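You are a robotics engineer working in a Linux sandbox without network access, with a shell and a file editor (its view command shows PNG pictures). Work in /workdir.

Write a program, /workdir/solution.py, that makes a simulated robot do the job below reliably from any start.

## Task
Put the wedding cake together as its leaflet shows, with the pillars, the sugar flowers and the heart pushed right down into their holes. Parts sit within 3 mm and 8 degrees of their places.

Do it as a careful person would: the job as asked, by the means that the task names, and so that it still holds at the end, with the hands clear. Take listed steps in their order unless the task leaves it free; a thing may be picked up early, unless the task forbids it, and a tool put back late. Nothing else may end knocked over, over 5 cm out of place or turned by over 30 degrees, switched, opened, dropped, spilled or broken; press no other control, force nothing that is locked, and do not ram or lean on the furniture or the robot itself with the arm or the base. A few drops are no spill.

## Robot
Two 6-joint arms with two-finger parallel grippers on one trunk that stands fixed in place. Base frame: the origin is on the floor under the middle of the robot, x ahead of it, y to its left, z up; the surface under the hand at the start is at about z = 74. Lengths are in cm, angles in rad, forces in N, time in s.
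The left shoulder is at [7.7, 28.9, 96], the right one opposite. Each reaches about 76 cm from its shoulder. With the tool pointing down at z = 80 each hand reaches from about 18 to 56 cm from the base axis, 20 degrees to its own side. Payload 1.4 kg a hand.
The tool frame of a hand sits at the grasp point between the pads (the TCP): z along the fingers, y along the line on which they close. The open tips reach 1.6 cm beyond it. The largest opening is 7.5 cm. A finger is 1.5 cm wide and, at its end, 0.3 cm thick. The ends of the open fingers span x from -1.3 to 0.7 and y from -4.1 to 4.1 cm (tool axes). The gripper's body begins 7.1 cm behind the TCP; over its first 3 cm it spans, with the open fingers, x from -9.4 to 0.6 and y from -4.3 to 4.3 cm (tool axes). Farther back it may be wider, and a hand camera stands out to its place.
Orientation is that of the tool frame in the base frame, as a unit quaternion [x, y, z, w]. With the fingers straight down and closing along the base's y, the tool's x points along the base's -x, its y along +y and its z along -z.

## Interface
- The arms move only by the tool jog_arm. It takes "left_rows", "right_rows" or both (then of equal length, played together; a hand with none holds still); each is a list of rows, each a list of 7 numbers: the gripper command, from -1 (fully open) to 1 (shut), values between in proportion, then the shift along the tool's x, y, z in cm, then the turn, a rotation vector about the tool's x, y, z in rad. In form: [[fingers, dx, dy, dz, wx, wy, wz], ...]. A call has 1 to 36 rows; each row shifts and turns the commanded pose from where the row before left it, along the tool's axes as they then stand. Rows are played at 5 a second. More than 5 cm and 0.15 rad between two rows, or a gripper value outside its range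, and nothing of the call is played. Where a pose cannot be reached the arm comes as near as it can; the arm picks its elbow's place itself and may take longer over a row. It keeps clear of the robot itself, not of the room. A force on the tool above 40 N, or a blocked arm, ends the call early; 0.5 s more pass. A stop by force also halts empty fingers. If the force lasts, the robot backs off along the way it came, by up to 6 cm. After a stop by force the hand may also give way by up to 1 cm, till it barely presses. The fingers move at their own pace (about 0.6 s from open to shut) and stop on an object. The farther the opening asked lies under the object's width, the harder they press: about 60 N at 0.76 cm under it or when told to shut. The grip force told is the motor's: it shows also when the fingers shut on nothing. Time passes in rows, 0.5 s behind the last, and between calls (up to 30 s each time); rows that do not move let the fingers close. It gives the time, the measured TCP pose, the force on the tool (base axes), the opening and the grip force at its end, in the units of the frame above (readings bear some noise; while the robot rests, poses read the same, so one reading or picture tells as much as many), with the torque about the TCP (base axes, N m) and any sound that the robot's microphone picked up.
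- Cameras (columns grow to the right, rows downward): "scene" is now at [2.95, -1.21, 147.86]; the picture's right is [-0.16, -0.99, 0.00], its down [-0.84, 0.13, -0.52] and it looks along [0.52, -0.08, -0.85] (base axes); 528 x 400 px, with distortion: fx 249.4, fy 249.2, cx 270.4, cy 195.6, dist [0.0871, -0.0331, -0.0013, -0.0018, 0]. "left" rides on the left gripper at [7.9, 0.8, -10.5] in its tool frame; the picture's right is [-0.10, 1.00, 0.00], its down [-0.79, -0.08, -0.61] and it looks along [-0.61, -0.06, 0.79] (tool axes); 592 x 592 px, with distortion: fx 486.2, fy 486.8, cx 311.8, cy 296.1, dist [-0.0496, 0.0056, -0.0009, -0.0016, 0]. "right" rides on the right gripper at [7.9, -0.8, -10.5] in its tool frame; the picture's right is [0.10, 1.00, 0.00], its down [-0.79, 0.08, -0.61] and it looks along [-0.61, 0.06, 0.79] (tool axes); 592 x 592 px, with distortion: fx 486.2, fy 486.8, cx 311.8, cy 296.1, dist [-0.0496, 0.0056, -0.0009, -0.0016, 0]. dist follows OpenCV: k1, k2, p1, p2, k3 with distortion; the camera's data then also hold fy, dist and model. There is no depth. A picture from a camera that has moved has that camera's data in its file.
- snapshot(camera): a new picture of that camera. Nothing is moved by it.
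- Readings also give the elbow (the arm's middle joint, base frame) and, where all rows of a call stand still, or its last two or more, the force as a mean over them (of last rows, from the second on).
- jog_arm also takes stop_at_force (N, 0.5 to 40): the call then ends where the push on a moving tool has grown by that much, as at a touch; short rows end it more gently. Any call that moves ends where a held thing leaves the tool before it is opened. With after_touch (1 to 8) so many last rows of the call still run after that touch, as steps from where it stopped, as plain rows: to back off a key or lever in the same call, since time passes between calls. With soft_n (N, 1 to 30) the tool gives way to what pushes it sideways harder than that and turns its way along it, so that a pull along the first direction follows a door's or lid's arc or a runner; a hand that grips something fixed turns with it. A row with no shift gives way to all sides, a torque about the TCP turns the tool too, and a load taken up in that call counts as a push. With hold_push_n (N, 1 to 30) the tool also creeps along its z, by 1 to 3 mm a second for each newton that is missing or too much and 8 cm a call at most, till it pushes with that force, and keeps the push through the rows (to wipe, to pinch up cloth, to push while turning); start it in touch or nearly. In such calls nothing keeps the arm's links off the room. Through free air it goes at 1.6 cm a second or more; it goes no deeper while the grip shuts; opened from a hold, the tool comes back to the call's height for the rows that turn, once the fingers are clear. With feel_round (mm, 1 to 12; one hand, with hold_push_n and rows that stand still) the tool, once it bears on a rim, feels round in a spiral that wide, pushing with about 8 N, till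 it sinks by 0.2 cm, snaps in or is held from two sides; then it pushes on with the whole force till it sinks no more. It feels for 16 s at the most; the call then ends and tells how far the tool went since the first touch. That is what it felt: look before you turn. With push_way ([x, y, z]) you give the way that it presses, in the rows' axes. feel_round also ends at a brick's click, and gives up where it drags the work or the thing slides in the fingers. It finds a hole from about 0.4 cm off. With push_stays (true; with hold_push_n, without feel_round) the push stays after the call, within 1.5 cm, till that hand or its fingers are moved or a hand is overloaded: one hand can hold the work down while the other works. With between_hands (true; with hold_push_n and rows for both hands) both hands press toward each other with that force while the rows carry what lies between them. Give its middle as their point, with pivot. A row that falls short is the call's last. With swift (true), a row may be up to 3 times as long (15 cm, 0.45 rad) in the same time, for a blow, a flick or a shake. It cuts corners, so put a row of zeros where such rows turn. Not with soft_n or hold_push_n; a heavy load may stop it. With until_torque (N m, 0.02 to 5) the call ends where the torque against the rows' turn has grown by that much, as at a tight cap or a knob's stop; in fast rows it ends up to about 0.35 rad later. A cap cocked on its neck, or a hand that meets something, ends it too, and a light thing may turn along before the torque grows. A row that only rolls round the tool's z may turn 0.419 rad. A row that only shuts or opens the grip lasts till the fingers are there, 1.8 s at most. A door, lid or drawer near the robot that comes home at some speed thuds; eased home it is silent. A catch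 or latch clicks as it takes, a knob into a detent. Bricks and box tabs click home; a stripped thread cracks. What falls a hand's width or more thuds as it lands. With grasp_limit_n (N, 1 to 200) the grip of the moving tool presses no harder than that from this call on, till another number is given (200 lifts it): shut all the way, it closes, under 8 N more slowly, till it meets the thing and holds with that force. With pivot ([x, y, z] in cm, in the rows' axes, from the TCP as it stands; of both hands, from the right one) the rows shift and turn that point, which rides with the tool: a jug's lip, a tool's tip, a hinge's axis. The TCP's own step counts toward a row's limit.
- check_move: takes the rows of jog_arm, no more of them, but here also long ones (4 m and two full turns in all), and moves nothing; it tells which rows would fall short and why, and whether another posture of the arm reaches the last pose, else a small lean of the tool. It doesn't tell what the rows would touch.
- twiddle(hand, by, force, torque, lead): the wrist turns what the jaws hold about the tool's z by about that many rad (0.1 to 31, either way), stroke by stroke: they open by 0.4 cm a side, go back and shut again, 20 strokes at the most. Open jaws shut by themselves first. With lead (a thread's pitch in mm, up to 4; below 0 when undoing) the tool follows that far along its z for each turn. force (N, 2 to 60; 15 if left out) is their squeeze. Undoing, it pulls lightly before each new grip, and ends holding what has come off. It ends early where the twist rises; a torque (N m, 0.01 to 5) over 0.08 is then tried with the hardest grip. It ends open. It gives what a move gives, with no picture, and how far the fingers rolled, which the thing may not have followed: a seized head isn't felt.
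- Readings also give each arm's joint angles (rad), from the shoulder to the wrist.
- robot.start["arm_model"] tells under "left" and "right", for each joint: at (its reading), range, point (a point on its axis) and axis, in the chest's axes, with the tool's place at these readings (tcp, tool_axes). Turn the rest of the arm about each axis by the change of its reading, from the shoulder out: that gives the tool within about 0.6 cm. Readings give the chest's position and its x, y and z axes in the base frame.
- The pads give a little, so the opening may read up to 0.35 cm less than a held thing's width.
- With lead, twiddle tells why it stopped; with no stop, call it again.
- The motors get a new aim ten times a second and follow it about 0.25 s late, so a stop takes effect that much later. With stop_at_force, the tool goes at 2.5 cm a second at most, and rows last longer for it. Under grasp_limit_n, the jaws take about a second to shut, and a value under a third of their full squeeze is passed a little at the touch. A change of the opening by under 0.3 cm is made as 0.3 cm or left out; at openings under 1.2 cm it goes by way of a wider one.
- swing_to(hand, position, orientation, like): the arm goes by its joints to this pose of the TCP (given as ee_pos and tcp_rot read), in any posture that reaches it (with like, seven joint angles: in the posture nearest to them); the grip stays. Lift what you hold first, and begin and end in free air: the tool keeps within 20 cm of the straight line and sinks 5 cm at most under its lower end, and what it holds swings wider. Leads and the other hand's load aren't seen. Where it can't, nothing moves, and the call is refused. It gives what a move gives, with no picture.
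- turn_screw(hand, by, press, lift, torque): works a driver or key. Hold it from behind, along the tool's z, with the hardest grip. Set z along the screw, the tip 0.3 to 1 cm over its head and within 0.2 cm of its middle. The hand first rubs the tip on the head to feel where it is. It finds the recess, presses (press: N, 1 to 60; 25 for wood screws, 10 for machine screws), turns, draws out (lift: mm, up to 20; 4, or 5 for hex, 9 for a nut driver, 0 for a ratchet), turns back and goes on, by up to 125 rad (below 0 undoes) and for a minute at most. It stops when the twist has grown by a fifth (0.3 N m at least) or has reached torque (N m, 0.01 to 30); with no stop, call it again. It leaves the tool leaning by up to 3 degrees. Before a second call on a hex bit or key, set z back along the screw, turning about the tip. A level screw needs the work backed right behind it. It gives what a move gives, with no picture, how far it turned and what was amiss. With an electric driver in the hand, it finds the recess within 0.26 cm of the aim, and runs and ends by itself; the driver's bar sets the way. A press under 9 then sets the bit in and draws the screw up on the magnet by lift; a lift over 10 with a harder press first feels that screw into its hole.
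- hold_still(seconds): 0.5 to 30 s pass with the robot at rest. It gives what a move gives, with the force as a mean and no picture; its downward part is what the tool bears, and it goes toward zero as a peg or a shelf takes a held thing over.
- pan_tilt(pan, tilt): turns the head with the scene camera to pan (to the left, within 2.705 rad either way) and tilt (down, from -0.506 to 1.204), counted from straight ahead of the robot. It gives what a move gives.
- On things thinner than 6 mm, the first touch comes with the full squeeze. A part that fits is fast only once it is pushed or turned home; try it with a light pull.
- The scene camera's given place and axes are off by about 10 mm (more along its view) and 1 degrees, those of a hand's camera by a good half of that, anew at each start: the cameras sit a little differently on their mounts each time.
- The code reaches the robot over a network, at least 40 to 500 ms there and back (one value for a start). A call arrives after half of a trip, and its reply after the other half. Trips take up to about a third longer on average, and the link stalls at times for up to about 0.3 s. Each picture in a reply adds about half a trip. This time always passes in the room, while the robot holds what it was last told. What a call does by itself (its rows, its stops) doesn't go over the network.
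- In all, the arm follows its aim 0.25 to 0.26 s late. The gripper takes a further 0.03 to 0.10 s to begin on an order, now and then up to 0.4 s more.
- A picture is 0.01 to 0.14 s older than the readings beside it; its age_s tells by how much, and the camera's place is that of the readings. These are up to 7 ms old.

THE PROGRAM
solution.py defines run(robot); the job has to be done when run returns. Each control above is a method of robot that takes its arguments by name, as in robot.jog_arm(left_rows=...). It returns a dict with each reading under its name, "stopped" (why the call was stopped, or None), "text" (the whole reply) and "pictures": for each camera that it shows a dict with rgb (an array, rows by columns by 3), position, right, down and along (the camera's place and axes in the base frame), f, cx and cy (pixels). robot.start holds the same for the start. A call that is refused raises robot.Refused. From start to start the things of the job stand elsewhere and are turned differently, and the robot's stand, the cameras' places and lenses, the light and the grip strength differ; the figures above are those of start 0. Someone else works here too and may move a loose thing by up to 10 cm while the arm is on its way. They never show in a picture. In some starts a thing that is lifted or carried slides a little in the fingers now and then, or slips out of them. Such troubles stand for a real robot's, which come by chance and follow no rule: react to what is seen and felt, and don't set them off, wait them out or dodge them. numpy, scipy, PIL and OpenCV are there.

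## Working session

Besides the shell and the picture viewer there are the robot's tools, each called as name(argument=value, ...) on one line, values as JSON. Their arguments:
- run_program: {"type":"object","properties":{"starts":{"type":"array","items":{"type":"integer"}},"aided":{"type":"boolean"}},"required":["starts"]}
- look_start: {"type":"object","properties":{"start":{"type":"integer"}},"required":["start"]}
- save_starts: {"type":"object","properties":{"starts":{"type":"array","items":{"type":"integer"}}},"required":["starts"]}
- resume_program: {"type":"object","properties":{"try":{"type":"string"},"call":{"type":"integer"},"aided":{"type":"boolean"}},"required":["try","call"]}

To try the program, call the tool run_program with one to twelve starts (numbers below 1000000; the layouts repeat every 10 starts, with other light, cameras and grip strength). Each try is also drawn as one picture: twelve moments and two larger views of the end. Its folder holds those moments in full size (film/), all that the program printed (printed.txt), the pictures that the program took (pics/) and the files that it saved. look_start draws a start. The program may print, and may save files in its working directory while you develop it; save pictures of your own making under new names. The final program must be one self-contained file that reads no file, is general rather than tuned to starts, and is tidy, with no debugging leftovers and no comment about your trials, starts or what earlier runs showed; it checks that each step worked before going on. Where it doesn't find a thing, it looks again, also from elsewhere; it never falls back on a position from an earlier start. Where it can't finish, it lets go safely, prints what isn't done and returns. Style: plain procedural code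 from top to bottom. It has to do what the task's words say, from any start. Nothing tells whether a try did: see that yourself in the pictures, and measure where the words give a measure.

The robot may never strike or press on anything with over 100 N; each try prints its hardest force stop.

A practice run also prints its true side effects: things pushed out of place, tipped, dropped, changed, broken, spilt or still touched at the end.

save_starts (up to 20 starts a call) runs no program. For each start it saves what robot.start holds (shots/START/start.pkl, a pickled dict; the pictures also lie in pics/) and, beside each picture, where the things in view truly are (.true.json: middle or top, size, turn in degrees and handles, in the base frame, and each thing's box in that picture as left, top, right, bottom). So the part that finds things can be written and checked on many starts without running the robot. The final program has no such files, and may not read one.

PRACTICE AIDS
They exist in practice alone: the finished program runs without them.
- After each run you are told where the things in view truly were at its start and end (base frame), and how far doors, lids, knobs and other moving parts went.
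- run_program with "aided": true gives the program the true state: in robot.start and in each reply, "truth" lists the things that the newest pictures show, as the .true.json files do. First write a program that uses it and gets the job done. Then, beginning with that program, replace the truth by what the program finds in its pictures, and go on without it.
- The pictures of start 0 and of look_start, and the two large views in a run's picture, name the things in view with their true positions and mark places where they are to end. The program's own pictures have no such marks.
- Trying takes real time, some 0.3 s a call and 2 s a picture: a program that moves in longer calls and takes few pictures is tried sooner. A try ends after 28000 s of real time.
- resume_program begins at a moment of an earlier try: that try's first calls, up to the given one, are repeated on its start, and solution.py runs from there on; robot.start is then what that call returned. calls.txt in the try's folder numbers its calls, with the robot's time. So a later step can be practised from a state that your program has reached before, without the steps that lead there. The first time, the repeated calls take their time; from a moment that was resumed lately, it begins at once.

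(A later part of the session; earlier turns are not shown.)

run_program(starts=[106,107,103,108,100])

```text
start 106: the program ran to its end; ended at 2482 s after 1244 calls; force stops 0; side effects: none; picture: runs/075_start106/film.png
truly, at the start (base frame, cm): bottom cake tier middle [49.3, 6.1, 78.1], turned -90.0 degrees; middle cake tier middle [63.0, 28.4, 78.7], turned -179.0 degrees; top cake tier middle [49.8, 24.4, 76.6], turned 62.0 degrees; cake pillar middle [36.1, 37.4, 80.7], turned -88.0 degrees; pillar collar middle [31.5, 29.7, 74.8], turned -158.0 degrees; cake pillar middle [42.1, 37.7, 80.7], turned -88.0 degrees; pillar collar middle [37.5, 24.1, 74.8], turned 128.0 degrees; cake pillar middle [48.1, 37.9, 80.7], turned -88.0 degrees; pillar collar middle [30.2, 13.3, 74.8], turned -157.0 degrees; sugar rose middle [32.3, 6.9, 76.2], turned 127.0 degrees; sugar rose middle [48.2, -36.0, 75.3], turned -177.0 degrees; sugar rose middle [27.6, -26.1, 76.2], turned 63.0 degrees; sugar rose middle [45.5, -10.3, 76.2], turned -50.0 degrees; sugar rose middle [28.0, -14.4, 76.2], turned -105.0 degrees; sugar rosebud middle [31.4, -0.1, 76.1], turned 132.0 degrees; sugar rosebud middle [41.5, -41.6, 76.0], turned -66.0 degrees
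truly, at the end (base frame, cm): bottom cake tier middle [49.4, 6.0, 78.1], turned -90.0 degrees; middle cake tier middle [49.5, 6.0, 91.5], turned 150.0 degrees; top cake tier middle [49.5, 6.1, 95.9], turned 41.0 degrees; pillar collar middle [47.1, 2.0, 83.0], turned 172.0 degrees; pillar collar middle [47.1, 10.0, 83.0], turned 105.0 degrees; cake pillar middle [47.1, 10.0, 81.4], turned -126.0 degrees; sugar rose middle [42.4, 10.0, 82.0], turned 169.0 degrees; sugar rose middle [49.4, -2.0, 82.0], turned 26.0 degrees; sugar rose middle [49.4, 14.1, 82.0], turned -99.0 degrees; sugar rose middle [42.4, 1.9, 82.0], turned -165.0 degrees; sugar rosebud middle [51.7, 10.0, 92.9], turned 101.0 degrees; sugar rosebud middle [44.8, 6.1, 92.9], turned -167.0 degrees; sugar rosebud middle [51.8, 2.1, 92.9], turned 89.0 degrees; heart topper middle [49.5, 6.1, 99.7], turned -93.0 degrees; pillar holder middle [42.1, 37.6, 75.7], turned -88.0 degrees; flower holder middle [38.9, -22.6, 75.6], turned -91.0 degrees

start 107: the program ran to its end; ended at 2679 s after 1357 calls; force stops 0; side effects: none; picture: runs/075_start107/film.png
truly, at the start (base frame, cm): bottom cake tier middle [50.5, -10.0, 78.1], turned -90.0 degrees; middle cake tier middle [62.8, 11.7, 78.7], turned -82.0 degrees; top cake tier middle [40.9, 16.7, 76.6], turned 132.0 degrees; pillar collar middle [34.4, -11.3, 74.8], turned -151.0 degrees; pillar collar middle [47.0, 27.5, 74.8], turned -179.0 degrees; pillar collar middle [31.9, 18.3, 74.8], turned -123.0 degrees; sugar rose middle [54.5, -51.9, 76.2], turned -64.0 degrees; sugar rose middle [50.3, -25.3, 75.3], turned 56.0 degrees; sugar rose middle [32.5, -40.5, 76.2], turned 63.0 degrees; sugar rose middle [55.0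, -25.2, 76.2], turned -8.0 degrees; sugar rose middle [30.7, -47.3, 76.2], turned -67.0 degrees; sugar rosebud middle [35.4, -52.5, 76.1], turned 131.0 degrees; sugar rosebud middle [47.0, -58.2, 76.0], turned 108.0 degrees; sugar rosebud middle [33.0, -23.2, 76.0], turned 155.0 degrees; large sugar rose middle [34.0, -17.4, 76.6], turned 102.0 degrees; heart topper middle [49.5, -40.1, 78.4], turned -90.0 degrees
truly, at the end (base frame, cm): bottom cake tier middle [50.6, -10.0, 78.1], turned -90.0 degrees; middle cake tier middle [48.9, 20.8, 78.4], turned 12.0 degrees; top cake tier middle [40.9, 16.7, 76.6], turned 132.0 degrees; cake pillar middle [55.2, -10.0, 81.4], turned -123.0 degrees; pillar collar middle [48.3, -14.1, 83.0], turned -149.0 degrees; cake pillar middle [48.3, -6.1, 81.4], turned -78.0 degrees; pillar collar middle [48.2, -6.1, 83.0], turned -150.0 degrees; cake pillar middle [48.3, -14.0, 81.5], turned -100.0 degrees; pillar collar middle [55.1, -10.1, 83.0], turned -164.0 degrees; sugar rose middle [57.6, -14.1, 82.0], turned -22.0 degrees; sugar rose middle [43.7, -14.1, 82.0], turned -68.0 degrees; sugar rose middle [50.7, -18.1, 82.0], turned 104.0 degrees; sugar rose middle [57.7, -5.9, 82.0], turned -28.0 degrees; sugar rose middle [43.6, -6.0, 82.0], turned 12.0 degrees; sugar rose middle [50.6, -2.0, 82.0], turned 108.0 degrees; sugar rosebud middle [35.4, -52.5, 76.1], turned 131.0 degrees

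start 103: the program ran to its end; ended at 2170 s after 1094 calls; force stops 1, the hardest at 40 N; side effects: none; picture: runs/075_start103/film.png
truly, at the start (base frame, cm): bottom cake tier middle [45.5, -5.0, 78.1], turned -90.0 degrees; middle cake tier middle [50.0, 17.9, 78.7], turned -71.0 degrees; top cake tier middle [31.9, 24.1, 76.6], turned -147.0 degrees; cake pillar middle [37.3, 36.9, 80.7], turned -97.0 degrees; pillar collar middle [62.3, 21.3, 74.8], turned -114.0 degrees; cake pillar middle [43.2, 36.2, 80.7], turned -97.0 degrees; pillar collar middle [32.2, 10.3, 74.8], turned 9.0 degrees; cake pillar middle [49.2, 35.6, 80.7], turned -97.0 degrees; pillar collar middle [29.9, 35.9, 74.8], turned 8.0 degrees; sugar rose middle [49.6, -43.0, 76.2], turned 149.0 degrees; sugar rose middle [50.2, -24.1, 76.2], turned -104.0 degrees; sugar rose middle [28.6, -50.0, 75.0], turned -96.0 degrees; sugar rose middle [27.5, 4.6, 76.2], turned -7.0 degrees; sugar rose middle [32.9, -42.2, 76.1], turned 58.0 degrees; sugar rose middle [43.8, -28.0, 77.0], turned -90.0 degrees; sugar rosebud middle [28.7, -4.0, 76.1], turned -23.0 degrees
truly, at the end (base frame, cm): bottom cake tier middle [45.6, -5.0, 78.1], turned -90.0 degrees; middle cake tier middle [45.6, -5.0, 91.5], turned 150.0 degrees; top cake tier middle [45.7, -5.0, 95.9], turned -170.0 degrees; pillar collar middle [43.3, -9.0, 83.0], turned -156.0 degrees; pillar collar middle [43.3, -1.0, 83.0], turned -83.0 degrees; sugar rose middle [45.6, 3.1, 82.0], turned -161.0 degrees; sugar rose middle [38.6, -0.9, 82.0], turned -124.0 degrees; sugar rose middle [38.6, -9.1, 82.0], turned 95.0 degrees; sugar rose middle [45.6, -13.1, 82.0], turned -118.0 degrees; sugar rosebud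 middle [48.0, -1.0, 92.9], turned -52.0 degrees; sugar rosebud middle [41.0, -5.1, 92.9], turned 69.0 degrees; sugar rosebud middle [47.9, -9.0, 92.9], turned 37.0 degrees; heart topper middle [45.7, -5.0, 99.7], turned -89.0 degrees; flower holder middle [38.3, -30.5, 75.6], turned -90.0 degrees; pillar holder middle [43.3, 36.2, 75.7], turned -97.0 degrees; leaflet middle [63.2, -40.6, 87.3], turned -91.0 degrees

start 108: the program ran to its end; ended at 1715 s after 917 calls; force stops 0; side effects: none; picture: runs/075_start108/film.png
truly, at the start (base frame, cm): bottom cake tier middle [45.5, 0.0, 78.1], turned -90.0 degrees; middle cake tier middle [60.3, 20.8, 78.7], turned 1.0 degrees; top cake tier middle [36.4, 37.5, 76.6], turned -75.0 degrees; cake pillar middle [48.1, 41.0, 80.7], turned -106.0 degrees; pillar collar middle [29.3, 13.7, 74.8], turned -113.0 degrees; pillar collar middle [38.2, 27.0, 74.8], turned 25.0 degrees; pillar collar middle [28.3, 29.6, 74.8], turned -126.0 degrees; sugar rose middle [39.1, -19.7, 77.0], turned 34.0 degrees; sugar rose middle [50.6, -19.4, 76.2], turned 98.0 degrees; sugar rose middle [26.8, -36.4, 76.2], turned 91.0 degrees; sugar rose middle [32.6, -46.6, 76.2], turned -152.0 degrees; sugar rose middle [39.4, -44.8, 76.2], turned 169.0 degrees; sugar rose middle [28.3, -31.0, 76.2], turned -180.0 degrees; sugar rosebud middle [49.8, -35.4, 76.0], turned -69.0 degrees; sugar rosebud middle [29.9, -13.5, 76.0], turned 121.0 degrees; sugar rosebud middle [45.0, -43.2, 76.0], turned 175.0 degrees
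truly, at the end (base frame, cm): bottom cake tier middle [44.9, -3.0, 78.1], turned -90.0 degrees; middle cake tier middle [44.8, -3.0, 91.5], turned 30.0 degrees; top cake tier middle [44.9, -2.9, 95.9], turned -134.0 degrees; cake pillar middle [42.6, 1.0, 81.4], turned -170.0 degrees; pillar collar middle [42.7, 1.0, 83.0], turned -15.0 degrees; pillar collar middle [42.6, -7.0, 83.0], turned 120.0 degrees; sugar rose middle [37.9, 1.1, 82.0], turned 83.0 degrees; sugar rose middle [52.0, 1.0, 82.0], turned 78.0 degrees; sugar rose middle [45.0, -11.1, 82.0], turned 171.0 degrees; sugar rose middle [45.0, 5.1, 82.0], turned -141.0 degrees; sugar rose middle [37.9, -7.0, 82.0], turned 160.0 degrees; sugar rosebud middle [40.3, -2.9, 92.9], turned -58.0 degrees; sugar rosebud middle [47.2, 1.0, 92.9], turned 81.0 degrees; sugar rosebud middle [47.1, -7.0, 92.9], turned -85.0 degrees; heart topper middle [44.9, -2.9, 99.7], turned -89.0 degrees; flower holder middle [39.0, -27.5, 75.6], turned -90.0 degrees

start 100: the program ran to its end; ended at 2374 s after 1220 calls; force stops 0; side effects: none; picture: runs/075_start100/film.png
truly, at the start (base frame, cm): bottom cake tier middle [53.3, -3.4, 78.1], turned -90.0 degrees; middle cake tier middle [59.9, 18.2, 78.7], turned -178.0 degrees; top cake tier middle [45.4, 23.3, 76.6], turned -170.0 degrees; cake pillar middle [42.8, 34.1, 80.7], turned -94.0 degrees; pillar collar middle [38.7, 12.3, 74.8], turned 71.0 degrees; cake pillar middle [48.8, 33.7, 80.7], turned -94.0 degrees; pillar collar middle [37.6, 23.2, 74.8], turned 8.0 degrees; cake pillar middle [54.8, 33.3, 80.7], turned -94.0 degrees; pillar collar middle [32.5, 21.8, 74.8], turned -141.0 degrees; sugar rose middle [46.5,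 -48.7, 76.1], turned 143.0 degrees; sugar rose middle [38.6, -54.9, 76.2], turned -23.0 degrees; sugar rose middle [35.1, 2.2, 76.2], turned -28.0 degrees; sugar rose middle [55.8, -38.5, 75.0], turned -112.0 degrees; sugar rose middle [47.3, -56.7, 76.2], turned -161.0 degrees; sugar rosebud middle [33.5, -33.8, 76.0], turned 93.0 degrees; sugar rosebud middle [31.5, -41.9, 76.1], turned -101.0 degrees
truly, at the end (base frame, cm): bottom cake tier middle [53.3, -3.4, 78.1], turned -90.0 degrees; middle cake tier middle [53.4, -3.4, 91.5], turned 149.0 degrees; top cake tier middle [53.5, -3.4, 95.9], turned 174.0 degrees; pillar collar middle [51.0, -7.4, 83.0], turned 36.0 degrees; cake pillar middle [51.1, 0.6, 81.4], turned -136.0 degrees; pillar collar middle [51.0, 0.6, 83.0], turned -128.0 degrees; sugar rose middle [46.3, -7.4, 82.0], turned 123.0 degrees; sugar rose middle [46.3, 0.7, 82.0], turned -58.0 degrees; sugar rose middle [53.4, 4.7, 82.0], turned -157.0 degrees; sugar rose middle [53.3, -11.5, 82.0], turned 146.0 degrees; sugar rosebud middle [48.8, -3.3, 92.9], turned 74.0 degrees; sugar rosebud middle [55.6, -7.4, 92.9], turned 178.0 degrees; sugar rosebud middle [55.7, 0.6, 92.9], turned -35.0 degrees; heart topper middle [53.5, -3.4, 99.7], turned -90.0 degrees; flower holder middle [44.0, -32.5, 75.6], turned -90.0 degrees; pillar holder middle [48.8, 33.7, 75.7], turned -94.0 degrees
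```

```bash
cd /workdir; dev/sm 075; W=150 dev/st 075_start107 13 'nudge|glide|swag|turn|sight|watch|aim|sink|holes' 110
```

```text
075_start100  0:igLig+ 7:ig-+ 8:igLigLigLigLig+ 9:igLig+ 10:iigLig+ 11:igLig+ 12:iigLig+ 15:igLigLig+ 16:igLig+ 19: | last 19 call 1218 t 2363.00 cpu 161.31
075_start103  12:igLi!ig+ 14:iFig+ 16:iFig+ 17:iiiiiiigLiig+ 19: | last 19 call 1092 t 2160.20 cpu 131.13
075_start106  8:iig+ 11:igLig+ 12:igLig+ 13:ig+Bg+ 16:ig-------PLFig+ 17:igLig+ 19: | last 19 call 1242 t 2470.90 cpu 158.68
075_start107  1:iiiig+ 6:iFig+ 12:iigLig+ 13:ig!PFiFiFiFiiFiFiFiFiFiF=FAIL | last 13 call 731 t 1472.70 cpu 81.00
075_start108  0:ig-PLFig+ 19: | last 19 call 915 t 1703.90 cpu 102.78
=== CHECKPOINT 13 call 731 t 1472.70 cpu 81.00
FETCH middle tier [50.56 -10.30 87.70] left:[-11.60 -11.50 -11.30 -9.90 2.00 1.80 1.70 1.50] right:[-9.80 .70 2.10 2.10 2.00 1.80 1.70 1.50]
  back off left 1.46 [1.77 2.35 3.04 3.77 3.94 4.00]
  inspect left (middle tier [62.87 11.49 73.96] [.00 .00 1.00] 0.00 0.83) was [62.89 11.69 77.94] 
  yaw 8.23
  plan 8.05 0 left t 1500.00
  last look [-.23 .22 -.12] 0.42 0.54
  last look [-.03 -.04 -.02] 0.45 0.56
  at grip [-.01 .00 .07] [1.90 -1.30 -.50]
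  pinch 1.02/3.8 1.02/3.6 1.02/3.5 1.02/3.6 1.02/3.3
  pinch 1.05/5.2 1.02/4.5 1.02/5.2 0.99/5.0 0.99/4.6
  lifted gap 1.02 4.80 lean 0.87 pinch [-.12 .00 1.10] 
!! jog_arm 1540.30 stopped in row 14 (left hand): the held thing left the tool; the commanded pose is now the ['stopped in row 14 (left hand): the hel
  over False t 1541.30
  PUT FAILED True 0.00
  follow cake [.24 -.08 .00] 0.43 3
  FIND AGAIN middle tier [53.32 -7.26 103.90] 1
  candidates ()
  candidates ()
FETCH middle tier [50.56 -10.30 87.70] left:[-11.60 -11.50 -11.30 -9.90 2.00 1.80 1.70 1.50] right:[-9.80 .70 2.10 2.10 2.00 1.80 1.70 1.50]
  inspect left (middle tier [56.49 18.16 74.03] [.00 .00 1.00] 0.00 0.32) was [55.01 15.46 78.05] 
  yaw None
  FIND AGAIN middle tier [55.01 15.46 78.05] 1
  candidates ()
  inspect left (middle tier [54.47 17.53 74.02] [.00 .00 1.00] 0.00 0.38) was [53.69 17.06 78.02] 
  yaw None
  FIND AGAIN middle tier [53.69 17.06 78.02] 1
  candidates ()
  inspect right (middle tier [52.92 17.75 74.08] [.00 .00 1.00] 0.00 0.48) was [52.41 15.47 78.00] 
  yaw None
  FIND AGAIN middle tier [52.41 15.47 78.00] 1
  candidates ((middle tier [49.47 16.02 78.01] 0.27) (middle tier [57.75 10.73 77.99] 0.21))
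  candidates ()
  inspect left (middle tier [52.75 18.47 74.03] [.00 .00 1.00] 0.00 0.40) was [51.51 16.03 77.97] 
  yaw 5.00
  plan 8.99 0 right t 1908.70
  last look [.00 .00 .00] 0.19 0.57
  last look [.42 -.19 1.06] 0.19 0.48
  at grip [.33 .30 .53] [3.20 3.50 .90]
  not reached
  inspect left (middle tier [51.30 18.43 76.86] [.00 .00 1.00] 0.09 0.00) was [53.17 18.28 79.09] 
  FIND AGAIN middle tier [53.17 18.28 79.09] 1
  candidates ()
  inspect left (middle tier [52.75 20.19 74.02] [.00 .00 1.00] 0.00 0.42) was [52.30 21.10 77.99] 
  yaw None
  FIND AGAIN middle tier [52.30 21.10 77.99] 1
  candidates ((middle tier [54.32 23.06 78.00] 0.21))
  candidates ()
  inspect left (middle tier [51.67 21.63 74.01] [.00 .00 1.00] 0.00 0.37) was [50.21 21.80 78.06] 
  yaw None
  FIND AGAIN middle tier [50.21 21.80 78.06] 1
  candidates ((middle tier [54.43 15.31 78.00] 0.24))
  candidates ()
  inspect left (middle tier [50.31 21.60 74.01] [.00 .00 1.00] 0.00 0.47) was [50.03 21.95 78.02] 
  yaw None
  FIND AGAIN middle tier [50.03 21.95 78.02] 1
  candidates ()
  candidates ()
  inspect left (middle tier [50.50 21.99 74.00] [.00 .00 1.00] 0.00 0.44) was [49.64 22.15 77.99] 
  yaw None
  FIND AGAIN middle tier [49.64 22.15 77.99] 1
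  candidates ((middle tier [54.21 15.87 78.00] 0.23))
  candidates ()
  inspect left (middle tier [49.91 22.47 74.04] [.00 .00 1.00] 0.00 0.46) was [49.99 21.97 78.05] 
  yaw None
  FIND AGAIN middle tier [49.99 21.97 78.05] 1
  candidates ((middle tier [54.61 16.78 78.00] 0.25))
  candidates ()
RESULT 13 middle tier False
```

```bash
cd /workdir; cmp solution.py runs/075_start100/solution.py && echo "solution.py is the file of the last run_program call"; grep -n "open(" solution.py | cut -c1-130; for r in runs/072_* runs/075_*; do echo "== $r"; grep -E '^!!' $r/log.txt | cut -c1-190 | head -4; done; python3 - <<'E'
import cv2,numpy as np
ims=[]
for s in (106,107,103,108,100):
    a=cv2.imread(f'/workdir/runs/075_start{s}/film.png')[400:600,960:1280]
    a=cv2.resize(a[20:150,60:260],None,fx=2.4,fy=2.4,interpolation=cv2.INTER_CUBIC); cv2.putText(a,str(s),(5,22),0,.8,(0,255,255),2); ims.append(a)
ims.append(ims[0]*0)
cv2.imwrite('/workdir/v/ends.png',np.vstack([np.hstack(ims[:3]),np.hstack(ims[3:])]))
E
```

```text
solution.py is the file of the last run_program call
1875:def in_the_open(world, point, eyes):
1887:        + 0.6 * np.clip(in_the_open(world, hover, hover + rots @ (arm.cam_pos - load.foot)) - 0.8, -1, 0)
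1952:    if eye is arm and load.kind not in TIERS and in_the_open(world, thing.foot + 0.4 * UP, arm.pos + arm.rot @ arm.cam_pos) <
2304:    if DEV.f is None: DEV.f = open('log.txt', 'w')
2323:    if DEV.keep: pickle.dump(dict(d, hand=view.arm.name if view.arm else None, errors=view.arm.errors if view.arm else None, 
2342:    pickle.dump((DEV.glides, DEV.nudges), open('glides.pkl', 'wb'))
2343:    Pk(open('w%s.pkl' % n, 'wb')).dump((d, DEV.off)); say('=== CHECKPOINT', n, 'call', world.robot.calls, 't', world.reply['t
2345:    d, DEV.off = Un(open('/workdir/runs/%s/w%s.pkl' % (run, n), 'rb')).load(); w = Record(robot=Spy(robot), **d); w.robot.cal
2375:        w = Un(open(d, 'rb')).load()[0]
2378:    d, DEV.off = Un(open(best[1], 'rb')).load(); w = Record(robot=Spy(robot), **d); say('restart', best)
== runs/072_start93
== runs/072_start96
== runs/072_start97
!! jog_arm 1717.10 stopped in row 8 (left hand): the held thing left the tool; the commanded pose is now the  ['heard: thud', 'stopped in row 8 (left hand): the held thing left the tool; the
!! jog_arm 2506.20 stopped in row 5 (right hand): the held thing left the tool; the commanded pose is now the ['stopped in row 5 (right hand): the held thing left the tool; the commanded pos
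== runs/072_start98
!! jog_arm 682.40 stopped in row 5 (left hand): the arm was blocked; the commanded pose is now the measured  ['the left forearm leant on something, up to 16 N', 'stopped in row 5 (left hand)
!! jog_arm 685.00 stopped in row 4 (left hand): the arm was blocked; the commanded pose is now the measured  ['the left forearm leant on something, up to 34 N', 'stopped in row 4 (left hand)
!! jog_arm 687.10 stopped in row 3 (left hand): the arm was blocked (forearm on something outside); the comm ['the left forearm leant on something, up to 16 N', 'stopped in row 3 (left hand)
!! swing_to 688.00 None ['the left forearm leant on something, up to 4 N']
== runs/072_start99
== runs/075_start100
== runs/075_start103
!! jog_arm 1230.70 stopped in row 3 (left hand): the force on the tool passed its limit at 40 N (the readings ['stopped in row 3 (left hand): the force on the tool passed its limit at 40 N (
== runs/075_start106
== runs/075_start107
!! jog_arm 1540.30 stopped in row 14 (left hand): the held thing left the tool; the commanded pose is now the ['stopped in row 14 (left hand): the held thing left the tool; the commanded pos
== runs/075_start108
```

View /workdir/v/ends.png

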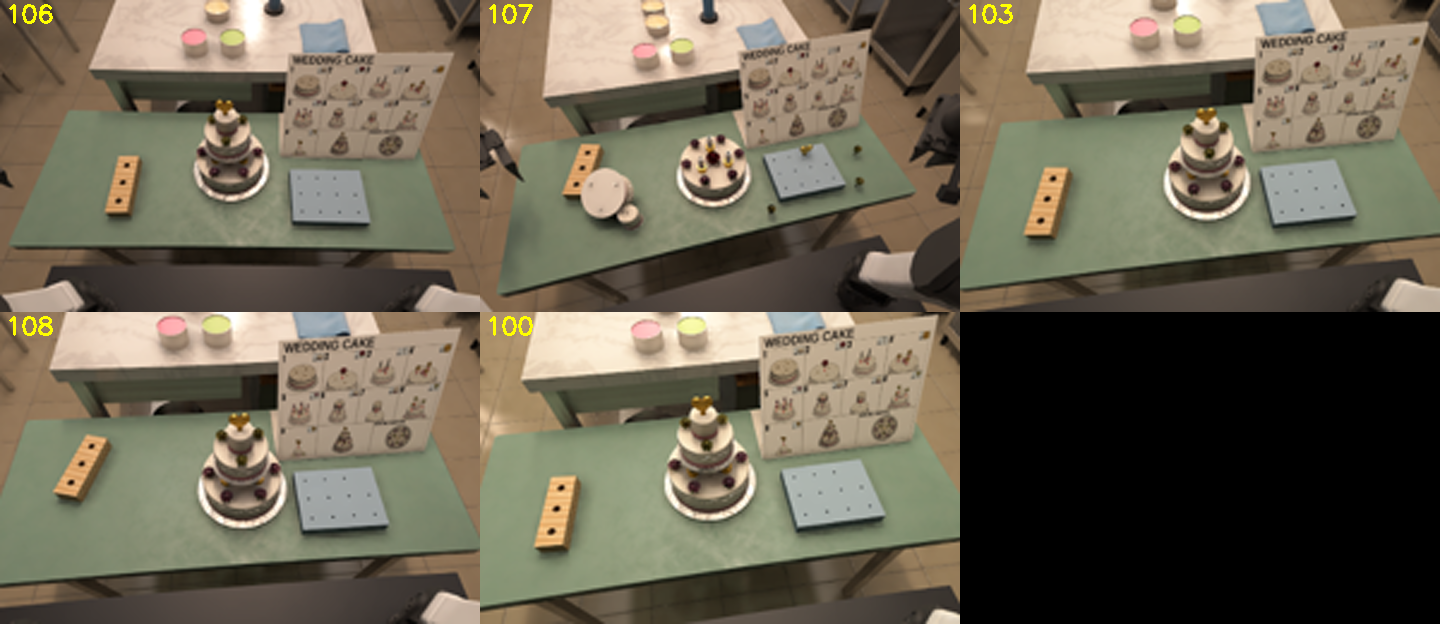

